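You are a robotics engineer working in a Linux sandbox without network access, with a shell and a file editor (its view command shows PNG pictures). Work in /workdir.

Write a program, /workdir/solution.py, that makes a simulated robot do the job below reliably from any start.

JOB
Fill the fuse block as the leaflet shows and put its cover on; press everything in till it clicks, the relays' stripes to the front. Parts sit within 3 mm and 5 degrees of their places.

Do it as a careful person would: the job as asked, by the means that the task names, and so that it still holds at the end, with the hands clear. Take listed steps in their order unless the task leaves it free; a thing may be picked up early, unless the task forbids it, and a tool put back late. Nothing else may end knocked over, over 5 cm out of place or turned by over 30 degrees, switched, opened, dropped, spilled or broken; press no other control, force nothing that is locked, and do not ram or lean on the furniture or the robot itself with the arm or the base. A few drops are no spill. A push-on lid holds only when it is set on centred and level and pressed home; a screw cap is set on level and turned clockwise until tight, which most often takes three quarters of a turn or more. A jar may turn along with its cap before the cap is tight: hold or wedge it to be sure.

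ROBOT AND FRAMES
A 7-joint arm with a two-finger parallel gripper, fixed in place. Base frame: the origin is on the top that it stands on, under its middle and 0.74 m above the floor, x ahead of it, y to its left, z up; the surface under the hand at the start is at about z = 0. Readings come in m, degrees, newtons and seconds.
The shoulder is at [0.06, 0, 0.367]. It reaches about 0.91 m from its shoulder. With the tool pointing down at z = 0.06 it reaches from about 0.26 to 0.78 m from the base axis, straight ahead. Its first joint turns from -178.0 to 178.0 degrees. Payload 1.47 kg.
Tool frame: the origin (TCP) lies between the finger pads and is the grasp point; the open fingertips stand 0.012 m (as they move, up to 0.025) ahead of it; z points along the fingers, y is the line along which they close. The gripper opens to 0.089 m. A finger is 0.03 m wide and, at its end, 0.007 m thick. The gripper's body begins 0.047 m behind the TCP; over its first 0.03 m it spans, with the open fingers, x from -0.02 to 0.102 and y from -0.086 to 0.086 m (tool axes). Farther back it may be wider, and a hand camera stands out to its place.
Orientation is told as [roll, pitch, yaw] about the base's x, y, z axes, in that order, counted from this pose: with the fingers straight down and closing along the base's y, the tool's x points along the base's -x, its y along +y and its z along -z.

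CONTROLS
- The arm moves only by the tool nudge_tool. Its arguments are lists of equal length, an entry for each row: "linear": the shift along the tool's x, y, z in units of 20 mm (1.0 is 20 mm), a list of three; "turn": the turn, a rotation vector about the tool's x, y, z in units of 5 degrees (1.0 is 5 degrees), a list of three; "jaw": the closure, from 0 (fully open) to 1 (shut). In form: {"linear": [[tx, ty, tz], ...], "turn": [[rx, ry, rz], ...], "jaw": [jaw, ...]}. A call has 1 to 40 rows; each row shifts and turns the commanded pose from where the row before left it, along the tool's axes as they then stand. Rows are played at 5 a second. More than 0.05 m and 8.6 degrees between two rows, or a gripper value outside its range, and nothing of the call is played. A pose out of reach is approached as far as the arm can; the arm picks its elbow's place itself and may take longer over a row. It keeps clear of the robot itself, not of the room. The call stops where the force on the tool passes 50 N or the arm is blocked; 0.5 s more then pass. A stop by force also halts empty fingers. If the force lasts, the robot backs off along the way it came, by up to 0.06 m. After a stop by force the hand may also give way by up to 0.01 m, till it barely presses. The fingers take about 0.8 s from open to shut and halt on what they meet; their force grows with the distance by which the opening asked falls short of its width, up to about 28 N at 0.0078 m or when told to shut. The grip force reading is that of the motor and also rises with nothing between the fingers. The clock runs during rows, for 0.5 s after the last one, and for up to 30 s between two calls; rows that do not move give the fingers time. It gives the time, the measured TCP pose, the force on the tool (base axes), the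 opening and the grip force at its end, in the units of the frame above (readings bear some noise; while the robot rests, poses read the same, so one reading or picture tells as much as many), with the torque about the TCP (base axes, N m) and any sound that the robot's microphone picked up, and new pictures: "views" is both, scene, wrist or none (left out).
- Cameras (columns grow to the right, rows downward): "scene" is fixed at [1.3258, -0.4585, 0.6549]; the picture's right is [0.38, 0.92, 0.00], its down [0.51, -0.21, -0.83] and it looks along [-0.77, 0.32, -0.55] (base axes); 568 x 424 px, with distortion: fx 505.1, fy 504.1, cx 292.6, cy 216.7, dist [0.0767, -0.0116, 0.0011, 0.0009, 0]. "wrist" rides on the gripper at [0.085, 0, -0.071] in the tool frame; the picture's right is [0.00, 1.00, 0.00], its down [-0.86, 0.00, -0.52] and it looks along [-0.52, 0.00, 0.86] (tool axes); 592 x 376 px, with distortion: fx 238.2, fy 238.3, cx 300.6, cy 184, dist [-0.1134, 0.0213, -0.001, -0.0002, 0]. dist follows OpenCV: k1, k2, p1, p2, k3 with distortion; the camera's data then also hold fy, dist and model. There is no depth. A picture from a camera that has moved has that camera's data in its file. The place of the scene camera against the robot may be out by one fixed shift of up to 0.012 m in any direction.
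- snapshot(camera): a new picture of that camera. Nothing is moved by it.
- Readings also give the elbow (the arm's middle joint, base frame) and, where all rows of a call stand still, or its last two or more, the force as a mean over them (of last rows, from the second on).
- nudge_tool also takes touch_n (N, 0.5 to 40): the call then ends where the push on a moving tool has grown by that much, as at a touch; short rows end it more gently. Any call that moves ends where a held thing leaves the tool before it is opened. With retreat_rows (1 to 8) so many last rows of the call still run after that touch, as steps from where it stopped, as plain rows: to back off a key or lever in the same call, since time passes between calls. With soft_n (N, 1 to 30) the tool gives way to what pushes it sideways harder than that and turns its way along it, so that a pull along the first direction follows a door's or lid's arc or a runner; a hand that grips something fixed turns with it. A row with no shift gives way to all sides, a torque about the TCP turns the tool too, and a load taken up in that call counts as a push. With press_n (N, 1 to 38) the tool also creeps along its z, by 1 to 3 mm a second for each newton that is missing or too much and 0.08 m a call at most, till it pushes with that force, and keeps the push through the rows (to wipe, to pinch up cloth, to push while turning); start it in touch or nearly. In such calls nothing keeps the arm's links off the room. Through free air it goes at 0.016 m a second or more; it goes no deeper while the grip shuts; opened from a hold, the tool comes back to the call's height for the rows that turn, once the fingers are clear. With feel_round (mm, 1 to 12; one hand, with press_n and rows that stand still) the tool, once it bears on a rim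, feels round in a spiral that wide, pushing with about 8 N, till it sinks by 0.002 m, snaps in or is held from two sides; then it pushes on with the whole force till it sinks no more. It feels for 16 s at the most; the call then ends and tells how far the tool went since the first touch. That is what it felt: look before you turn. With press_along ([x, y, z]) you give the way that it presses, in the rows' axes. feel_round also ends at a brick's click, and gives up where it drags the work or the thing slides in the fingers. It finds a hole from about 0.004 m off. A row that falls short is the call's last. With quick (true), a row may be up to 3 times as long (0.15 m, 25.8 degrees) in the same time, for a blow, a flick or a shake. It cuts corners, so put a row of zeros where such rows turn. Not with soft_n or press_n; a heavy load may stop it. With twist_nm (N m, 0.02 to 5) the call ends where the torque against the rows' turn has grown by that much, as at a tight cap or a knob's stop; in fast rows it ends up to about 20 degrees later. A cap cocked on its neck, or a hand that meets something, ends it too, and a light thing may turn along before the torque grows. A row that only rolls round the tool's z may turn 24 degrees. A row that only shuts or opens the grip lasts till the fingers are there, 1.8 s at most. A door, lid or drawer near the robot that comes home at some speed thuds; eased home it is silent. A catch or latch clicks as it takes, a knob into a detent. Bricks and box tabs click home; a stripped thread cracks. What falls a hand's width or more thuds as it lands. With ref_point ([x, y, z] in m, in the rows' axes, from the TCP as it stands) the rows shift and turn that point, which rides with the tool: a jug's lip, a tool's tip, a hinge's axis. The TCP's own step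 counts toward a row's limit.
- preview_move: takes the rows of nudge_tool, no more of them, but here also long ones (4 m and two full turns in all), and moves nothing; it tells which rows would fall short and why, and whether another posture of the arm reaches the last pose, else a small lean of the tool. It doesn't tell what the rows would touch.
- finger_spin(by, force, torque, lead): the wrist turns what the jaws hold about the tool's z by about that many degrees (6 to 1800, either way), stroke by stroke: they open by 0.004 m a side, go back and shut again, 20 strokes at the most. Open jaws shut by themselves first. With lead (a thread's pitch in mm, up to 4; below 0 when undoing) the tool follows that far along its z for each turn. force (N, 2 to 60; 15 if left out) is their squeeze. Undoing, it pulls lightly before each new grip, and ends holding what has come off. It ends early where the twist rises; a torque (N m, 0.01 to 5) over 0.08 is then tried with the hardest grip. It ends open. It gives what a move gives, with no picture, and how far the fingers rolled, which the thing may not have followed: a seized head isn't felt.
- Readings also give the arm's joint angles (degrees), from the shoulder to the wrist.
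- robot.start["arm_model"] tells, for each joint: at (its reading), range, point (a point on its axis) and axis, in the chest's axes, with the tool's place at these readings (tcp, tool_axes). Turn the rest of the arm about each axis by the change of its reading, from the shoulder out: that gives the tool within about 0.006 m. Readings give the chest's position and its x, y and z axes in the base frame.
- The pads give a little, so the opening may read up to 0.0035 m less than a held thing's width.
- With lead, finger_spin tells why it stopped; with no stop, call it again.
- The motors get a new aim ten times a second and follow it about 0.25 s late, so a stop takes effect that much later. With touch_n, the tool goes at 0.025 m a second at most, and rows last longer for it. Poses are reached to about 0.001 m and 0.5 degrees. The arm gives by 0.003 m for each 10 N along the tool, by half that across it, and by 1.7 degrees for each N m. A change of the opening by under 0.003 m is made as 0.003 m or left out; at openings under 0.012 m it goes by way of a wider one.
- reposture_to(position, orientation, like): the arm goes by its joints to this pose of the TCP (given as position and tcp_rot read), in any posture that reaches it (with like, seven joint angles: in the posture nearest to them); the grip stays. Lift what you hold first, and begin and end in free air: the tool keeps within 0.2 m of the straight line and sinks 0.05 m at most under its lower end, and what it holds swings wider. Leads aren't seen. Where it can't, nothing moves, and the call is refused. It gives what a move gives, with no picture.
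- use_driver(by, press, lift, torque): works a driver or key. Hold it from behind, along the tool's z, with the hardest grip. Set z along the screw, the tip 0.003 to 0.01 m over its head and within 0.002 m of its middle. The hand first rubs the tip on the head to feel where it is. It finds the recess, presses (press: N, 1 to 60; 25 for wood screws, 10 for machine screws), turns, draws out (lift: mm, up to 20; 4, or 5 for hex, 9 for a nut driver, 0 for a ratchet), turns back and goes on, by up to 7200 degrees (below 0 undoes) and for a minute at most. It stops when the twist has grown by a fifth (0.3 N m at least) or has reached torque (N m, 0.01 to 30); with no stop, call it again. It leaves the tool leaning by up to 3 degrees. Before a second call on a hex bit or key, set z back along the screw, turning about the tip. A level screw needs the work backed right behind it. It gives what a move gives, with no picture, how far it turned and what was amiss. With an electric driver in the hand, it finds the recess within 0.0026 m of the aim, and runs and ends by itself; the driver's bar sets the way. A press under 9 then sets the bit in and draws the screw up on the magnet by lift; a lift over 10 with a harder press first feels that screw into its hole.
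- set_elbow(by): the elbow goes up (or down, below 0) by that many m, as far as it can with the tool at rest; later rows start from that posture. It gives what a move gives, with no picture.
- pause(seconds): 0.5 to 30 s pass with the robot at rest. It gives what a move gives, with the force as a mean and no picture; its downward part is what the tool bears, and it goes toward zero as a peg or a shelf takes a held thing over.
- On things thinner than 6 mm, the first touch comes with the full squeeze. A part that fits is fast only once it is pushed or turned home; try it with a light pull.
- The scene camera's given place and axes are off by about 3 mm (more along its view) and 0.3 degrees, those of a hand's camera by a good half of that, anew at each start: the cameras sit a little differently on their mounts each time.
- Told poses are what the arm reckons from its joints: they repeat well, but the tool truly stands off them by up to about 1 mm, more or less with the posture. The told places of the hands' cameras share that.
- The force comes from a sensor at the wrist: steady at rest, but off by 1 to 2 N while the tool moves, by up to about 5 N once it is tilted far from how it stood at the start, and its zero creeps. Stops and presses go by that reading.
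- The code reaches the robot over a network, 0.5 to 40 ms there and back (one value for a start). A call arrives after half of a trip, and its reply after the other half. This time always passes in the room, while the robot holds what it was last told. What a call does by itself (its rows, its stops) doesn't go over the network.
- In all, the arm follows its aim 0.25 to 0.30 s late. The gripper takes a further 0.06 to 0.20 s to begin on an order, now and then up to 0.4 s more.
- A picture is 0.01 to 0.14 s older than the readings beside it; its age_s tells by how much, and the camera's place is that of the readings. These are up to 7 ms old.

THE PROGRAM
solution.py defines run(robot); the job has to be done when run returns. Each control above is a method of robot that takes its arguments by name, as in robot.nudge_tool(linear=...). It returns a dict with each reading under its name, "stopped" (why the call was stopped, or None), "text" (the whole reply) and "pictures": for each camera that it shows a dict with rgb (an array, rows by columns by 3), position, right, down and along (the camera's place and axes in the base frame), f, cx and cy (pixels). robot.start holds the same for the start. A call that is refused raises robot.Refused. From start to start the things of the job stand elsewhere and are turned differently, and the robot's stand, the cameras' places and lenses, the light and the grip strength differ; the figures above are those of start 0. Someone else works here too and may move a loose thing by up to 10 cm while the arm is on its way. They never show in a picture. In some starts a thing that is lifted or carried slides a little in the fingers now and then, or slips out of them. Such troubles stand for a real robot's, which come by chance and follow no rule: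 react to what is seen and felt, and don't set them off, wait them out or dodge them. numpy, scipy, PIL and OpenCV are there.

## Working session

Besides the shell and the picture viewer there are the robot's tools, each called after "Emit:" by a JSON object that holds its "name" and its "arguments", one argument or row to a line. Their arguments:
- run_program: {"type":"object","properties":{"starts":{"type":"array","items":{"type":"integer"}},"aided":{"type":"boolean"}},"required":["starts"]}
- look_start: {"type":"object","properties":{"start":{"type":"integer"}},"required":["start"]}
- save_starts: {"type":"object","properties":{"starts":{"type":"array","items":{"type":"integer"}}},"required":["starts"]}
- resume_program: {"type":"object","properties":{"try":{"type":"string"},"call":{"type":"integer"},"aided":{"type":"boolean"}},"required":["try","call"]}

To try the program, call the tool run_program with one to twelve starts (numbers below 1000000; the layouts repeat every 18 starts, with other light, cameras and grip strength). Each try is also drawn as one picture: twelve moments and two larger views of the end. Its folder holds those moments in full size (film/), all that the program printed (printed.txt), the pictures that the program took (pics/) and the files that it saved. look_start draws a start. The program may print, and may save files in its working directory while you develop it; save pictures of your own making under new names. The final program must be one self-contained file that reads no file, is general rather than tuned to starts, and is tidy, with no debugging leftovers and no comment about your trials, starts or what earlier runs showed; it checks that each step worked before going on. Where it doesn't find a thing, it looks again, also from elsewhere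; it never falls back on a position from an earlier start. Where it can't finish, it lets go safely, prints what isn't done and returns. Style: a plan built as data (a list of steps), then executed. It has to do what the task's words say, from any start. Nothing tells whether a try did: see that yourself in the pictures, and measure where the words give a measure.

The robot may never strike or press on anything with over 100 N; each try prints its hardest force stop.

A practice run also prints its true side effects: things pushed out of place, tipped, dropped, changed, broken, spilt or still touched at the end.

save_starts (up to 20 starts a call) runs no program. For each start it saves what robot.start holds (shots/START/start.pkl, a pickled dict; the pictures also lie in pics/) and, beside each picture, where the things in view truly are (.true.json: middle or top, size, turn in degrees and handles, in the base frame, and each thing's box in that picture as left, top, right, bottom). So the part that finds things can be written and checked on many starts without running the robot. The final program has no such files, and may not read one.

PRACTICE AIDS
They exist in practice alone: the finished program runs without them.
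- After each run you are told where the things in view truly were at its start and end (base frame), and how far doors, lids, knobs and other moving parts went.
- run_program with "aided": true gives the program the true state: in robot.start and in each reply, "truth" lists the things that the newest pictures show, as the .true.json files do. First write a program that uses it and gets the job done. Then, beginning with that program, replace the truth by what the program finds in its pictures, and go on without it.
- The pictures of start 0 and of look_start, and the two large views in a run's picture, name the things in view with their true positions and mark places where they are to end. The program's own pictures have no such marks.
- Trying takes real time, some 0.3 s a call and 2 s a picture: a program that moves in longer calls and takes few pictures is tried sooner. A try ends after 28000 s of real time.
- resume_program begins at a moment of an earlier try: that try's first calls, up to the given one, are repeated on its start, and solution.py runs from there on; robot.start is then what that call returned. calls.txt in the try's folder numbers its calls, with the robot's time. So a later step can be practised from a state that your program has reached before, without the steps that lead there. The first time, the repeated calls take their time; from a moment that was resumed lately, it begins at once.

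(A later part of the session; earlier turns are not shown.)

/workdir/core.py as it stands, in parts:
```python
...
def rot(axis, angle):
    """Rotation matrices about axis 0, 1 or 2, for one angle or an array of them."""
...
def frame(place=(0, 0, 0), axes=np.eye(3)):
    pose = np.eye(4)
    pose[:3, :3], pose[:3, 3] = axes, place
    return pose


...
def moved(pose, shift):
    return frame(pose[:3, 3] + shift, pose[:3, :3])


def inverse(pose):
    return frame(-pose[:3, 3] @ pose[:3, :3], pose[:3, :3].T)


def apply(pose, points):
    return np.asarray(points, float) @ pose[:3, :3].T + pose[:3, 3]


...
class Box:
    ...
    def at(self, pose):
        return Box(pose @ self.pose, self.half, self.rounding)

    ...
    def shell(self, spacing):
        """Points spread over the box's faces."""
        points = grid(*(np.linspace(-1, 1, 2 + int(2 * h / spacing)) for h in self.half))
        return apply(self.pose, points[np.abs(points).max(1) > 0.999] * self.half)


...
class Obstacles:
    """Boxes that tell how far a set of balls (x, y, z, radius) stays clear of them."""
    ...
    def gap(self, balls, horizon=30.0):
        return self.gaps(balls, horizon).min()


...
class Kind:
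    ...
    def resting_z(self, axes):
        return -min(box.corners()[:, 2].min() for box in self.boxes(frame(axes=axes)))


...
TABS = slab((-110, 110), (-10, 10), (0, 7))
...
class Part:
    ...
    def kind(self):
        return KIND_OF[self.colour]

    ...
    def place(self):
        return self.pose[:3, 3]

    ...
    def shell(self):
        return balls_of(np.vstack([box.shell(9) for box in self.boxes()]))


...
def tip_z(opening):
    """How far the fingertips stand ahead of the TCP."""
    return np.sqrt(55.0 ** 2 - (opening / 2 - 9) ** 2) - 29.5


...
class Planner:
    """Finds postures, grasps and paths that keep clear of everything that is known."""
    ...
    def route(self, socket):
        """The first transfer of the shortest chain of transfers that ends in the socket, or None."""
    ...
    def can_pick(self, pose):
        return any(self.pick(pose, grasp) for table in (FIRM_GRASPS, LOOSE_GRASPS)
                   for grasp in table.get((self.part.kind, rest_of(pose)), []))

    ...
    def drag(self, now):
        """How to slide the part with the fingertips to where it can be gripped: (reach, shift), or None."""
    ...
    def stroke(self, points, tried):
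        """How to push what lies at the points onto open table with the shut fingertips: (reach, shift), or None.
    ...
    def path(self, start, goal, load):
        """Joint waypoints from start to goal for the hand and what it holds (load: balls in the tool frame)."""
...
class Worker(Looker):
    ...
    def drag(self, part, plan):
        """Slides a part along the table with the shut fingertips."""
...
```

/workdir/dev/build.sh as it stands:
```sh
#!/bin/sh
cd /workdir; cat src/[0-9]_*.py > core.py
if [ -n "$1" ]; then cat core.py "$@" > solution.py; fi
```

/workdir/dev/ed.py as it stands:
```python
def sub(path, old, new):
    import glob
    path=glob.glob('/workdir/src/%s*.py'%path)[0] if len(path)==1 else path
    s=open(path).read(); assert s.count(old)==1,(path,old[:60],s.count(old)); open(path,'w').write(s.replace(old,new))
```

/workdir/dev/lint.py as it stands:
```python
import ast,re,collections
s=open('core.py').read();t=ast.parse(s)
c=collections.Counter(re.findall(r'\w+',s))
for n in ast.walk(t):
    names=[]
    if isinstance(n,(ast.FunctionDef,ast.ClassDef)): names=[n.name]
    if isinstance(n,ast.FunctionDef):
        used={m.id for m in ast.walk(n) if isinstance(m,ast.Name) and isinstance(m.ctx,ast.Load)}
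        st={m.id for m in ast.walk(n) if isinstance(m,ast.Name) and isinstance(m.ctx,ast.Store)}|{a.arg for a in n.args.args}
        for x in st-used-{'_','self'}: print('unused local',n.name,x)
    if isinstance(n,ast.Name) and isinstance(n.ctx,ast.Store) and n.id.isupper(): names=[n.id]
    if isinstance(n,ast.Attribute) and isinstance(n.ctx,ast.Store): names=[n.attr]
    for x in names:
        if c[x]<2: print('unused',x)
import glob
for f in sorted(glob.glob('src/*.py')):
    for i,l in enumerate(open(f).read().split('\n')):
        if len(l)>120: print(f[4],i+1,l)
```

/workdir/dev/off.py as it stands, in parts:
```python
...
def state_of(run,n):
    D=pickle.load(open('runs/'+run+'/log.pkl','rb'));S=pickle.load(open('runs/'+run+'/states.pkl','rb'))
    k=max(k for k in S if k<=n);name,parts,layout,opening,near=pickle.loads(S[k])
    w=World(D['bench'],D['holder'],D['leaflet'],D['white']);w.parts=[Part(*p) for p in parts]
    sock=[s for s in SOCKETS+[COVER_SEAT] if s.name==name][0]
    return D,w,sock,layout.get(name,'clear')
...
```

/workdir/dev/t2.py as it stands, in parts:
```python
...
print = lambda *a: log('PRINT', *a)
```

```bash
cd /workdir && ls runs | tail -30 && cat dev/hook.py dev/t2.py dev/t3.py && cat dev/off.py && cat dev/sum.py
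```

```text
019_start10
019_start15
019_start17
019_start4
019_start7
019_start9
020_start0
020_start13
020_start15
020_start4
020_start7
020_start9
021_start40
021_start41
021_start42
021_start43
021_start44
021_start45
021_start46
021_start47
021_start48
021_start49
021_start50
021_start51
022_start0
022_start10
022_start12
022_start2
022_start7
022_start9


# ======== development hook (not part of the final program)
import pickle as _pickle, time as _time, builtins as _b, traceback as _tb
_OUT = open('out.txt', 'w')
_LOG, _PICS = [], []
np.set_printoptions(precision=1, suppress=True, linewidth=200)
def log(*a): _b.print('#%d' % len(_LOG), *a, file=_OUT, flush=True)
class _Spy:
    def __init__(s, robot): s._r, s.start, s.Refused, s.truth = robot, robot.start, robot.Refused, robot.start.get('truth')
    def __getattr__(s, name):
        def call(**k):
            try: r = getattr(s._r, name)(**k)
            except s.Refused as e:
                _LOG.append((name, k, None)); log('REFUSED', name, str(e)[:200]); raise
            if r.get('truth'): s.truth = r['truth']
            _LOG.append((name, k, {a: ({n: {x: y for x, y in p.items() if x != 'rgb'} for n, p in b.items()} if a == 'pictures' else b) for a, b in r.items() if a != 'text'}))
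            if name == 'reposture_to':
                dq = np.abs(np.array(r['joint angles']) - k['like']).max()
                if dq > 20 or r['stopped']: log('swing off', dq, r['stopped'], np.array(k['like']), r['joint angles'])
            elif r.get('heard') and 'snap' not in str(r['heard']): log('heard', r['heard'])
            return r
        return call
_picture = Arm.picture
def _pic(s):
    p = _picture(s); p.n = len(_LOG)
    _PICS.append(dict(n=len(_LOG), tool=p.tool, mount=s.mount, told=s.told_mount, opening=p.opening, shot=_LOG[-1][2]['pictures']['wrist'], truth=_LOG[-1][2].get('truth'),
                      png=cv2.imencode('.png', p.rgb.astype(np.uint8)[..., ::-1])[1], tag=getattr(s, 'tag', '')))
    return p
Arm.picture = _pic
_calibrate = calibrate
def calibrate(*a):
    r = _calibrate(*a); e = inverse(a[2]) @ r[2]; h = inverse(r[0]) @ r[1]
    log('calib', len(a[0]), 'bench', r[0][:3, 3].round(2).tolist(), round(heading_of(r[0][:, 0]), 2), 'holder', h[:2, 3], 'mount', e[:3, 3], turn_between(a[2], r[2]).round(2).tolist(), 'agree', r[3])
    return r
def _dump(w):
    _pickle.dump(dict(log=_LOG, pics=_PICS, bench=w.world.bench, holder=w.world.holder, leaflet=w.world.leaflet, white=w.world.white, mount=w.arm.mount), open('log.pkl', 'wb'))

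def _wrap(cls, name, fmt=None):
    f = getattr(cls, name)
    def g(s, *a, **k):
        old = getattr(s.arm, 'tag', ''); s.arm.tag = name
        try: r = f(s, *a, **k)
        finally: s.arm.tag = old
        if fmt: log(name, fmt(s, r, *a))
        return r
    setattr(cls, name, g)
def _b3(s, pose): return apply(inverse(s.world.bench), pose[:3, 3])
def _terr(s, part):
    mid = apply(part.pose, (0, 0, {FUSE: -6.35, RELAY: -5.5, COVER: -20.5}[part.kind]))
    T = [np.array(t['centre']) * 1e3 for t in s.robot.truth or [] if part.kind.name in t['name']]
    return min((mid - c for c in T), key=np.linalg.norm) if T else ''
def _now(): return next(e[2]['t'] for e in _LOG[::-1] if e[2] and 't' in e[2])
_wrap(Looker, 'read_leaflet', lambda s, r: (_b3(s, s.world.leaflet), ''.join(c[:2] for c in s.layout.values()), _now()))
_wrap(Looker, 'survey', lambda s, r: ' '.join('%s%d' % (p.colour, p.sightings) for p in s.world.parts))
_wrap(Looker, 'inspect', lambda s, r, p: '%s %s %s %s%s err %s' % (r, p.colour, rest_of(p.pose), _b3(s, p.pose), ' LEAN' * p.leaning + ' UPENDED' * bool(p.upended), _terr(s, p)))
_wrap(Worker, 'pick', lambda s, r, p, t: 'w%.0f/%.1f lean %.0f final %s goal %s d %s' % (t.grasp.width, s.arm.width, np.degrees(np.arcsin(-t.pick.pose[2, 0])), t.final, rest_of(t.goal), s.grasp.tool[:3, 3] - t.grasp.tool[:3, 3]))
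for _n in ('stands_in', 'set_down', 'press_home', 'plug_in', 'recover'): _wrap(Worker, _n, (lambda s, r, *a: r) if _n == 'stands_in' else None)
_wrap(Worker, 'sink', lambda s, r, seat, f: '%d %s' % (f, (inverse(seat) @ s.held_pose())[:3, 3] if f == 4 else round(r, 1)))
_wrap(Worker, 'find_stray', lambda s, r, c, t: None if r is None else '%s %s %s' % (c, apply(inverse(s.world.bench), r).min(0), apply(inverse(s.world.bench), r).max(0)))
_wrap(Worker, 'sweep'); _wrap(Looker, 'find_leaning_cover', lambda s, r, n: r and (_b3(s, r.pose), np.degrees(np.arccos(r.pose[2, 2])), _terr(s, r)))
_stroke = Planner.stroke
def _sk(s, pts, tried):
    r = _stroke(s, pts, tried); B = inverse(s.world.bench)
    log('stroke', r and '%s z%s y%s way %s' % (apply(B @ r[0].pose, (0, 0, tip_z(0))), B[:3, :3] @ r[0].pose[:3, 2], B[:3, :3] @ r[0].pose[:3, 1], B[:3, :3] @ r[1]))
    return r
Planner.stroke = _sk
_wrap(Worker, 'drag', lambda s, r, p, m: _b3(s, p.pose))
_wrap(Worker, 'fit', lambda s, r, k: '%s DONE t=%.0f' % (k.name, _now()))
_st = still_there
def still_there(picture, colour, pose):
    r = _st(picture, colour, pose); _PICS[-1].update(expected=pose, colour=colour)
    log('  there', r, 'clar %.2f' % clarity(picture, KIND_OF[colour], pose), 'share %.2f' % (colour_share(picture, colour, pose[None])[0] if colour in picture.shares else -1))
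    return r
_shift = Arm.shift
def _sh(s, by, **k):
    f0 = s.force; r = _shift(s, by, **k); tag = getattr(s, 'tag', '')
    if tag == 'set_down' and k.get('touch'): log('  down', r, 'z %.1f' % _W[0].held_pose()[2, 3], 'F', s.force - f0)
    if tag == 'sweep' and k.get('touch'): log('  swept', 'STOPPED' * bool(r), apply(inverse(_W[0].world.bench), s.pose[:3, 3]), 'F', s.force - f0)
    if tag == 'press_home': _PR.append('%.1f/%.0f%s' % (s.pose[2, 3] - tip_z(0), s.force[2], '*' * bool(_LOG[-1][2].get('heard'))))
    if tag == 'press_home' and k.get('touch') == 2.5: log('  press', ' '.join(_PR)); _PR.clear()
    return r
Arm.shift = _sh; _PR = []; _W = []
_STATES = {}
_adv = Worker.advance
def _a(s, socket, part, margin):
    _STATES[len(_LOG)] = _pickle.dumps((socket.name, s.world, {k.name: v for k, v in s.layout.items()}, s.arm.mount, s.arm.told_mount, s.arm.opening, s.near) if 0 else
        (socket.name, [(p.colour, p.pose, p.range, p.sightings, p.leaning, p.seated) for p in s.world.parts], {k.name: v for k, v in s.layout.items()}, s.arm.opening, s.near))
    return _adv(s, socket, part, margin)
Worker.advance = _a
_init = Looker.__init__
def _i(s, robot): _init(s, robot); _W.append(s)
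Looker.__init__ = _i
_run = run
def run(robot):
    try: _run(_Spy(robot))
    except Exception: log(_tb.format_exc())
    _pickle.dump([(p.colour, p.pose, p.seated) for p in _W[0].world.parts], open('parts.pkl', 'wb'))
    _pickle.dump(_STATES, open('states.pkl', 'wb'))
    _dump(_W[0]); log('END', _now())
print = lambda *a: log('PRINT', *a)

# ======== drops each part once over the block
_rng = np.random.default_rng(int(abs(_time.time() * 1000)) % 100000); _dropped = set(); _now_socket = [None]
_adv2 = Worker.advance
def _a2(s, socket, part, margin):
    _now_socket[0] = socket; return _adv2(s, socket, part, margin)
Worker.advance = _a2
_pick2 = Worker.pick
def _p2(s, part, t):
    _pick2(s, part, t)
    k = _now_socket[0]
    if k in _dropped: return
    P = Planner(s.world, part); load = np.vstack([hand_balls(s.arm.width), P.load(s.grasp)])
    for i in range(40):
        axes = rot(2, _rng.uniform(-40, 40)) @ (t.pick if _rng.random() < .6 else t.put).pose[:3, :3]
        pose = frame(s.on_bench(_rng.uniform(-85, 85), _rng.uniform(-60, 60), 100), axes)
        b = carry(pose, load); pose = moved(pose, Z * (_rng.uniform(70, 110) - (b[:, 2] - b[:, 3]).min()))
        j = P.posture(pose)
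        if j is not None and awkwardness(j) < 2 and P.everything.gap(carry(pose, load)) > 15: break
    else: return
    s.travel(j); _dropped.add(k)
    s.arm.grip(s.arm.width + 10); s.arm.grip(0)
    log('DROP', part.name, _b3(s, s.held_pose()))
    raise Trouble('test drop')
Worker.pick = _p2
# offline worlds from the truth
import sys,pickle,json,time
sys.path.insert(0,'dev');sys.path.insert(0,'.')
import vis
from core import *
np.set_printoptions(precision=1,suppress=True,linewidth=170)
def world_of(i,flip=0):
    c,y=vis.benchpose(i);w=World(level(c[0]*1e3,c[1]*1e3,0,np.degrees(y)))
    w.leaflet=w.bench@level(30,195);w.holder=w.bench@level(-210,30)
    cols=iter('red orange yellow green blue orange yellow green'.split());rc=iter(['grey','purple','black'])
    for t in vis.truth(i):
        p=np.array(t['centre'])*1e3
        if 'leaflet' in t['name']: w.leaflet=level(p[0],p[1],0,t['yaw'])@level(0,-100)
        elif 'cover' in t['name']: w.parts.append(Part('clear',level(p[0],p[1],50.5,t['yaw'])))
        elif 'relay' in t['name']:
            if t['tilt']==0: w.parts.append(Part(next(rc),level(p[0],p[1],30.5,t['yaw'])))
            else: w.parts.append(Part(next(rc),frame((p[0],p[1],14),rot(2,t['yaw']+90+flip)@LYING)@frame((0,0,5.5))))
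        elif 'fuse' in t['name']:
            lean=np.degrees(np.arcsin((t['foot_top_z'][1]*1e3-9)/30))
            R=rot(2,t['yaw']+flip)@LYING
            w.parts.append(Part(next(cols),frame((p[0],p[1],max(4.45,p[2])),R)@frame((0,0,6.35))))
    return w
import glob,re
def load_run(d,only=None):
    D=pickle.load(open(d+'/log.pkl','rb'));out=[]
    for e in D['pics']:
        if only and not only(e): continue
        sh=dict(e['shot']);sh['rgb']=cv2.imdecode(e['png'],1)[...,::-1]
        p=Picture(sh,e['tool']@D['mount'],e['tool'],e['opening']);p.tag=e['tag'];p.n=e['n'];p.truth=e['truth'];p.expected=e.get('expected');p.colour=e.get('colour');out.append(p)
    D['pictures']=out;D['start']=int(re.search(r'start(\d+)',d).group(1));D['world']=World(D['bench'],D['holder'],D['leaflet'],D.get('white'));D['dir']=d
    return D
def u8(p): return np.clip(getattr(p,'rgb',p),0,255).astype(np.uint8)
def label(im,t,xy=(3,12)):
    im=np.ascontiguousarray(im);cv2.putText(im,t,xy,0,0.4,(255,0,0),1);return im
DATA=sorted(glob.glob('runs/01[12]_*'),key=lambda d:int(d.split('start')[1]))
def all_truth(D):
    th={}
    for p in D['pictures']:
        for t in p.truth or []: th[(t['name'],tuple(t['centre']))]=t
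    return list(th.values())
def full_world(D):
    w=D['world'];t=[t for t in all_truth(D) if 'leaflet' in t['name']][0]
    w.leaflet=level(t['centre'][0]*1e3,t['centre'][1]*1e3,0,t['yaw'])@level(0,-100)
    v=np.vstack([p.sample(apply(w.leaflet@SHEET_PLANE,grid(range(-200,201,10),(10,14),(0,)))) for p in D['pictures']]);v=v[np.isfinite(v).all(1)]
    m=np.median(v,0);w.white=m/m.mean();D['paper']=m
    return w
def draw(im,p,boxes,col,sc=1):
    for b in boxes:
        c=b.corners()
        for i in range(8):
            for j in range(i):
                if (CORNERS[i]!=CORNERS[j]).sum()==1:
                    uv=(p.project(np.linspace(c[i],c[j],6))+.5)*sc-.5
                    cv2.polylines(im,[np.round(uv*16).astype(np.int32)],False,col,1,cv2.LINE_AA,4)
    return im
def state_of(run,n):
    D=pickle.load(open('runs/'+run+'/log.pkl','rb'));S=pickle.load(open('runs/'+run+'/states.pkl','rb'))
    k=max(k for k in S if k<=n);name,parts,layout,opening,near=pickle.loads(S[k])
    w=World(D['bench'],D['holder'],D['leaflet'],D['white']);w.parts=[Part(*p) for p in parts]
    sock=[s for s in SOCKETS+[COVER_SEAT] if s.name==name][0]
    return D,w,sock,layout.get(name,'clear')
def pose_at(D,n):
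    r=D['log'][n-1][2];return frame(np.array(r['position'])*1e3,Rotation.from_euler('xyz',r['tcp_rot'],degrees=True).as_matrix()@FINGERS_DOWN)
# usage: sum.py run... : compact summary of out.txt
import sys,re,glob
for pat in sys.argv[1:]:
  for d in sorted(glob.glob('runs/'+pat+'*'),key=lambda d:(d[:8],int(d.split('start')[1]))):
    out=[];n=0
    try: lines=open(d+'/out.txt').read().split('\n')
    except OSError: print(d,'no out');continue
    for l in lines:
        w=l.split()
        if len(w)<2: continue
        if not w[0].startswith('#'): out.append('\n'+l[:150]);continue
        if w[1]=='sink' and w[2] in('4','5','8'): n+=1
        elif w[1]=='pick': out.append('.')
        elif w[1]=='drag': out.append('D')
        elif w[1]=='swept': out.append('S!' if 'STOPPED' in l else 'S')
        elif w[1]=='DROP': out.append('<%s>'%w[0])
        elif w[1]=='fit': out.append('%s%s '%(w[2],'(%d)'%n if n>1 else ''));n=0
        elif w[1]=='PRINT' and 'test drop' in l: pass
        elif w[1]=='PRINT': out.append('[%s %s]'%(w[0],re.sub('Trying again: |the ','',' '.join(w[2:]))[:48]))
        elif w[1]=='END': out.append('END '+w[2])
        elif w[1]=='Traceback': out.append('\nTraceback')
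    print(d[5:],''.join(out))
```

```bash
cd /workdir && cat src/1_geometry.py; tail -30 runs/022_start7/out.txt | cut -c1-220; df -h . | tail -1
```

```text
"""Fills a fuse block as its leaflet shows and puts the cover on.

Lengths are in millimetres and angles in degrees. A pose is a 4 x 4 matrix in the base frame.
The bench frame has its origin under the block's middle, x to the right and y to the back.
"""
import itertools
from dataclasses import dataclass, field

import cv2
import numpy as np
from scipy.optimize import least_squares
from scipy.spatial.transform import Rotation


class Trouble(Exception):
    """A step did not work out, and may be tried again."""


class Lost(Exception):
    """A step cannot be done."""


# ---------------------------------------------------------------- geometry

X, Y, Z = np.eye(3)
CORNERS = np.array(list(itertools.product((-1, 1), repeat=3)), float)
FINGERS_DOWN = np.diag([-1.0, 1.0, -1.0])


def rot(axis, angle):
    """Rotation matrices about axis 0, 1 or 2, for one angle or an array of them."""
    angle = np.radians(angle)
    i, j = (axis + 1) % 3, (axis + 2) % 3
    matrix = np.zeros(np.shape(angle) + (3, 3))
    matrix[..., axis, axis] = 1
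    matrix[..., i, i] = matrix[..., j, j] = np.cos(angle)
    matrix[..., j, i] = np.sin(angle)
    matrix[..., i, j] = -np.sin(angle)
    return matrix


def frame(place=(0, 0, 0), axes=np.eye(3)):
    pose = np.eye(4)
    pose[:3, :3], pose[:3, 3] = axes, place
    return pose


def level(x, y, z=0.0, yaw=0.0):
    return frame((x, y, z), rot(2, yaw))


def nudged(pose, change):
    """The pose shifted and turned along its own axes by six numbers."""
    return pose @ frame(change[:3], Rotation.from_rotvec(np.radians(change[3:])).as_matrix())


def moved(pose, shift):
    return frame(pose[:3, 3] + shift, pose[:3, :3])


def inverse(pose):
    return frame(-pose[:3, 3] @ pose[:3, :3], pose[:3, :3].T)


def apply(pose, points):
    return np.asarray(points, float) @ pose[:3, :3].T + pose[:3, 3]


def apply_each(poses, points):
    return points @ poses[:, :3, :3].transpose(0, 2, 1) + poses[:, None, :3, 3]


def apart(a, b):
    return float(np.linalg.norm(a[:3, 3] - b[:3, 3]))


def turn_between(a, b):
    return np.degrees(Rotation.from_matrix(a[:3, :3].T @ b[:3, :3]).as_rotvec())


def heading_of(vector):
    return float(np.degrees(np.arctan2(vector[1], vector[0])))


def tool_axes(heading, lean=0.0):
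    """Fingers down with the camera looking along the heading; lean tips the fingers that way."""
    return rot(2, heading) @ rot(1, -lean) @ FINGERS_DOWN


def grid(*values):
    return np.array(list(itertools.product(*values)), float)


@dataclass(eq=False)
class Box:
    pose: np.ndarray
    half: tuple
    rounding: float = 0.0

    def at(self, pose):
        return Box(pose @ self.pose, self.half, self.rounding)

    def corners(self, extra=0.0):
        return apply(self.pose, CORNERS * (np.array(self.half) + self.rounding + extra))

    def shell(self, spacing):
        """Points spread over the box's faces."""
        points = grid(*(np.linspace(-1, 1, 2 + int(2 * h / spacing)) for h in self.half))
        return apply(self.pose, points[np.abs(points).max(1) > 0.999] * self.half)


def slab(x, y, z, rounding=0.0):
    """A box from its ranges along the three axes."""
    ranges = np.array([x, y, z], float)
    return Box(frame(ranges.mean(1)), tuple(np.ptp(ranges, axis=1) / 2), rounding)


def post(x, y, z, radius):
    return slab((x, x), (y, y), z, radius)


def balls_of(points, radius=0.0):
    return np.column_stack([points, np.full(len(points), radius)])


def carry(pose, balls):
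    return np.column_stack([apply(pose, balls[:, :3]), balls[:, 3]])


class Obstacles:
    """Boxes that tell how far a set of balls (x, y, z, radius) stays clear of them."""

    def __init__(self, boxes):
        self.axes = np.array([box.pose[:3, :3] for box in boxes])
        self.middles = np.array([box.pose[:3, 3] for box in boxes])
        self.halves = np.array([box.half for box in boxes])
        self.roundings = np.array([box.rounding for box in boxes])
        corners = np.array([box.corners() for box in boxes])
        self.low, self.high = corners.min(1), corners.max(1)

    def gaps(self, balls, horizon=30.0):
        points, radii = balls[:, :3], balls[:, 3:]
        near = ((self.high > (points - radii).min(0) - horizon)
                & (self.low < (points + radii).max(0) + horizon)).all(1)
        if not near.any():
            return np.full(len(balls), horizon)
        beyond = np.abs((points - self.middles[near, None]) @ self.axes[near]) - self.halves[near, None]
        distance = np.linalg.norm(np.maximum(beyond, 0), axis=2) + np.minimum(beyond.max(2), 0)
        return np.minimum((distance - self.roundings[near, None]).min(0) - radii[:, 0], horizon)

    def gap(self, balls, horizon=30.0):
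        return self.gaps(balls, horizon).min()


#1106 find_stray None
#1108 find_stray None
#1112 inspect True orange lying [128.7   3.1   5.6] LEAN err [ 0.4 -0.2 -0.3]
#1112 PRINT Trying again: the orange fuse cannot be got at.
#1115 find_stray None
#1117 find_stray None
#1121 inspect True orange lying [128.8   3.    4.7] LEAN err [ 0.6 -0.2 -1.2]
#1121 PRINT Trying again: the orange fuse cannot be got at.
#1124 find_stray None
#1126 find_stray None
#1130 inspect True orange lying [128.6   3.4   5.1] LEAN err [ 0.3  0.1 -0.8]
#1130 PRINT Trying again: the orange fuse cannot be got at.
#1133 find_stray None
#1135 find_stray None
#1139 inspect True orange lying [128.8   3.    5.1] LEAN err [ 0.6 -0.2 -0.8]
#1139 PRINT Trying again: the orange fuse cannot be got at.
#1142 find_stray None
#1144 find_stray None
#1148 inspect True orange lying [128.8   3.    5.9] LEAN err [ 0.5 -0.4 -0. ]
#1148 PRINT Trying again: the orange fuse cannot be got at.
#1151 find_stray None
#1153 find_stray None
#1157 inspect True orange lying [129.    2.9   4.7] LEAN err [ 0.7 -0.3 -1.1]
#1157 PRINT Trying again: the orange fuse cannot be got at.
#1160 find_stray None
#1162 find_stray None
#1166 inspect True orange lying [129.    3.1   6.5] LEAN err [ 0.6 -0.2  0.1]
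#1166 PRINT Trying again: the orange fuse cannot be got at.
#1166 PRINT Stopped: it took too many tries. Not done: fit the fuse in F7, fit the fuse in F8, put the cover on.
#1169 END 1848.8
/dev/vda        252G  6.4G   75G   8% /
```

```bash
cd /workdir && cat > dev/c3.py <<'E'
from off import *
D,w,sock,col=state_of('022_start7',1166)
part=[p for p in w.parts if p.colour==col and not p.seated][-1]
print([(p.colour,p.seated,apply(inverse(w.bench),p.place)) for p in w.parts])
print(part.colour,(inverse(w.bench)@part.pose).round(2))
now=np.array(D['log'][1165][2]['joint angles'])
t=time.time();P=Planner(w,part);print(P.route(sock),P.drag(now),time.time()-t)
w.parts.remove(part)
tried=[]
for k in range(4):
    t=time.time();r=Planner(w).stroke(part.kind.body.at(part.pose).shell(5),tried);B=inverse(w.bench)
    print(r and (apply(B @ r[0].pose, (0, 0, tip_z(0))), B[:3, :3] @ r[0].pose[:3, 2], B[:3, :3] @ r[0].pose[:3, 1], B[:3, :3] @ r[1]),time.time()-t)
    if r: tried.append(r[1])
    else: tried.append(np.zeros(3))
E
python3 dev/c3.py
```

```text
[('clear', False, array([ 338.4, -132.7,   50.4])), ('green', False, array([-296.9,  -47.2,    4.3])), ('grey', True, array([-54. ,  36. ,  40.5])), ('purple', True, array([ 0. , 36. , 40.5])), ('black', True, array([54. , 36. , 40.5])), ('green', True, array([-60. ,  -6. ,  38.8])), ('blue', True, array([-20. ,  -6. ,  38.8])), ('yellow', True, array([20. , -6. , 38.8])), ('orange', True, array([60. , -6. , 38.8])), ('orange', False, array([129. ,   3.1,   6.5])), ('red', True, array([-60. , -42. ,  38.8])), ('yellow', True, array([-20. , -42. ,  38.8]))]
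orange [[  0.6   0.2   0.7 129. ]
 [  0.7   0.1  -0.7   3.1]
 [ -0.2   1.   -0.1   6.5]
 [  0.    0.    0.    1. ]]Traceback (most recent call last):
  File "/workdir/dev/c3.py", line 6, in <module>
    now=np.array(D['log'][1165][2]['joint angles'])
                 ~~~~~~~~~~~~~~~~~^^^^^^^^^^^^^^^^
KeyError: 'joint angles'
```

```bash
cd /workdir && sed -i "s/now=np.array(D\['log'\]\[1165\]\[2\]\['joint angles'\])/now=np.array(next(e[2]['joint angles'] for e in D['log'][1165::-1] if e[2] and 'joint angles' in e[2]))/" dev/c3.py && python3 dev/c3.py | tail -5
```

```text
None None 0.5201404094696045
(array([130.3, -55.4,  12.9]), array([ 0.,  0., -1.]), array([ 0., -1.,  0.]), array([ 0., 55.,  0.])) 0.20566082000732422
(array([127.8,  61.6,   3.9]), array([ 0.,  0., -1.]), array([0., 1., 0.]), array([ -0., -55.,   0.])) 0.17878937721252441
(array([164.9, -34.5,  21.9]), array([ 0.,  0., -1.]), array([ 0.7, -0.7,  0. ]), array([-38.9,  38.9,   0. ])) 0.2527890205383301
(array([130.3, -55.4,   3.9]), array([ 0.,  0., -1.]), array([ 0., -1.,  0.]), array([ 0., 55.,  0.])) 0.5919575691223145
```

```bash
cd /workdir/dev && cat > /tmp/e1.py <<'E'
from ed import sub
sub('2', '''    def boxes(self):
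        return self.kind.boxes(self.pose)

    def shell(self):''', '''    def flat_pose(self):
        """Its pose once it has come to rest on the bare table."""
        up = self.pose[2, :3]
        side = np.sign(up) * (np.abs(up) == np.abs(up).max())
        axes = self.pose[:3, :3] @ Rotation.align_vectors([up], [side])[0].as_matrix()
        return frame((*self.place[:2], self.kind.resting_z(axes)), axes)

    def boxes(self):
        return self.kind.boxes(self.pose)

    def shell(self):''')
sub('3', "if not self.can_pick(moved(part.pose, way)):", "if not self.can_pick(moved(part.flat_pose(), way)):")
E
PYTHONPATH=. python3 /tmp/e1.py; cd ..; dev/build.sh; python3 - <<'E'
import sys;sys.path.insert(0,'dev')
from off import *
D,w,sock,col=state_of('022_start7',1166)
part=[p for p in w.parts if p.colour==col and not p.seated][-1]
now=np.array(next(e[2]['joint angles'] for e in D['log'][1165::-1] if e[2] and 'joint angles' in e[2]))
print(part.flat_pose())
P=Planner(w,part);r=P.drag(now);B=inverse(w.bench)
print(r and (apply(B @ r[0].pose, (0, 0, tip_z(0))), B[:3, :3] @ r[0].pose[:3, 2], B[:3, :3] @ r[0].pose[:3, 1], B[:3, :3] @ r[1]))
E
```

```text
[[  0.7  -0.    0.7 579.3]
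 [  0.7   0.   -0.7 -97.4]
 [ -0.    1.    0.    4.5]
 [  0.    0.    0.    1. ]]
None
```

```bash
cd /workdir; python3 - <<'E'
import sys;sys.path.insert(0,'dev')
from off import *
D,w,sock,col=state_of('022_start7',1166)
part=[p for p in w.parts if p.colour==col and not p.seated][-1]
now=np.array(next(e[2]['joint angles'] for e in D['log'][1165::-1] if e[2] and 'joint angles' in e[2]))
self=Planner(w,part);B=inverse(w.bench)
shell=part.shell()
walls = Obstacles([box for box in self.world.boxes(without=part) if box.half != TABS.half])
least, ways = min(walls.gap(shell) - 1, 6), []
print(least)
for length, heading in itertools.product((15,30,45,70), range(0, 360, 15)):
    way = rot(2, heading) @ (length, 0, 0)
    gaps = [walls.gap(shell + (*way * share, 0)) for share in np.linspace(0.1, 1, 10)]
    if min(gaps) >= least and gaps[-1] > 5:
        ways.append((gaps[-1] - 0.2 * length, way))
for m,way in sorted(ways, key=lambda entry: -entry[0]):
    print(round(m,1),B[:3,:3]@way,self.can_pick(moved(part.flat_pose(), way)))
E
```

```text
2.729828106888043
4.6 [-3.9 14.5  0. ] False
4.6 [ -3.9 -14.5   0. ] False
2.1 [ -7.5 -13.    0. ] False
2.1 [-7.5 13.   0. ] False
```

```bash
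cd /workdir/dev && cat > /tmp/e1.py <<'E'
from ed import sub
sub('3', "else (15, 30, 45, 70)", "else (15, 30, 45, 70, 105)")
sub('3', '''            way = rot(2, heading) @ (length, 0, 0)
            gaps''', '''            way = self.world.bench[:3, :3] @ rot(2, heading) @ (length, 0, 0)
            gaps''')
E
PYTHONPATH=. python3 /tmp/e1.py; cd ..; dev/build.sh; python3 - <<'E'
import sys;sys.path.insert(0,'dev')
from off import *
D,w,sock,col=state_of('022_start7',1166)
part=[p for p in w.parts if p.colour==col and not p.seated][-1]
now=np.array(next(e[2]['joint angles'] for e in D['log'][1165::-1] if e[2] and 'joint angles' in e[2]))
P=Planner(w,part);r=P.drag(now);B=inverse(w.bench)
print(r and (apply(B @ r[0].pose, (0, 0, tip_z(0))), B[:3, :3] @ r[0].pose[:3, 2], B[:3, :3] @ r[0].pose[:3, 1], B[:3, :3] @ r[1]))
E
```

```text
(array([129. ,   3.1,  11. ]), array([ 0.,  0., -1.]), array([-1., -0.,  0.]), array([  -0., -105.,    0.]))
```

```bash
cd /workdir && dev/build.sh dev/hook.py dev/t2.py && python3 dev/lint.py
```

```text
unused run
```

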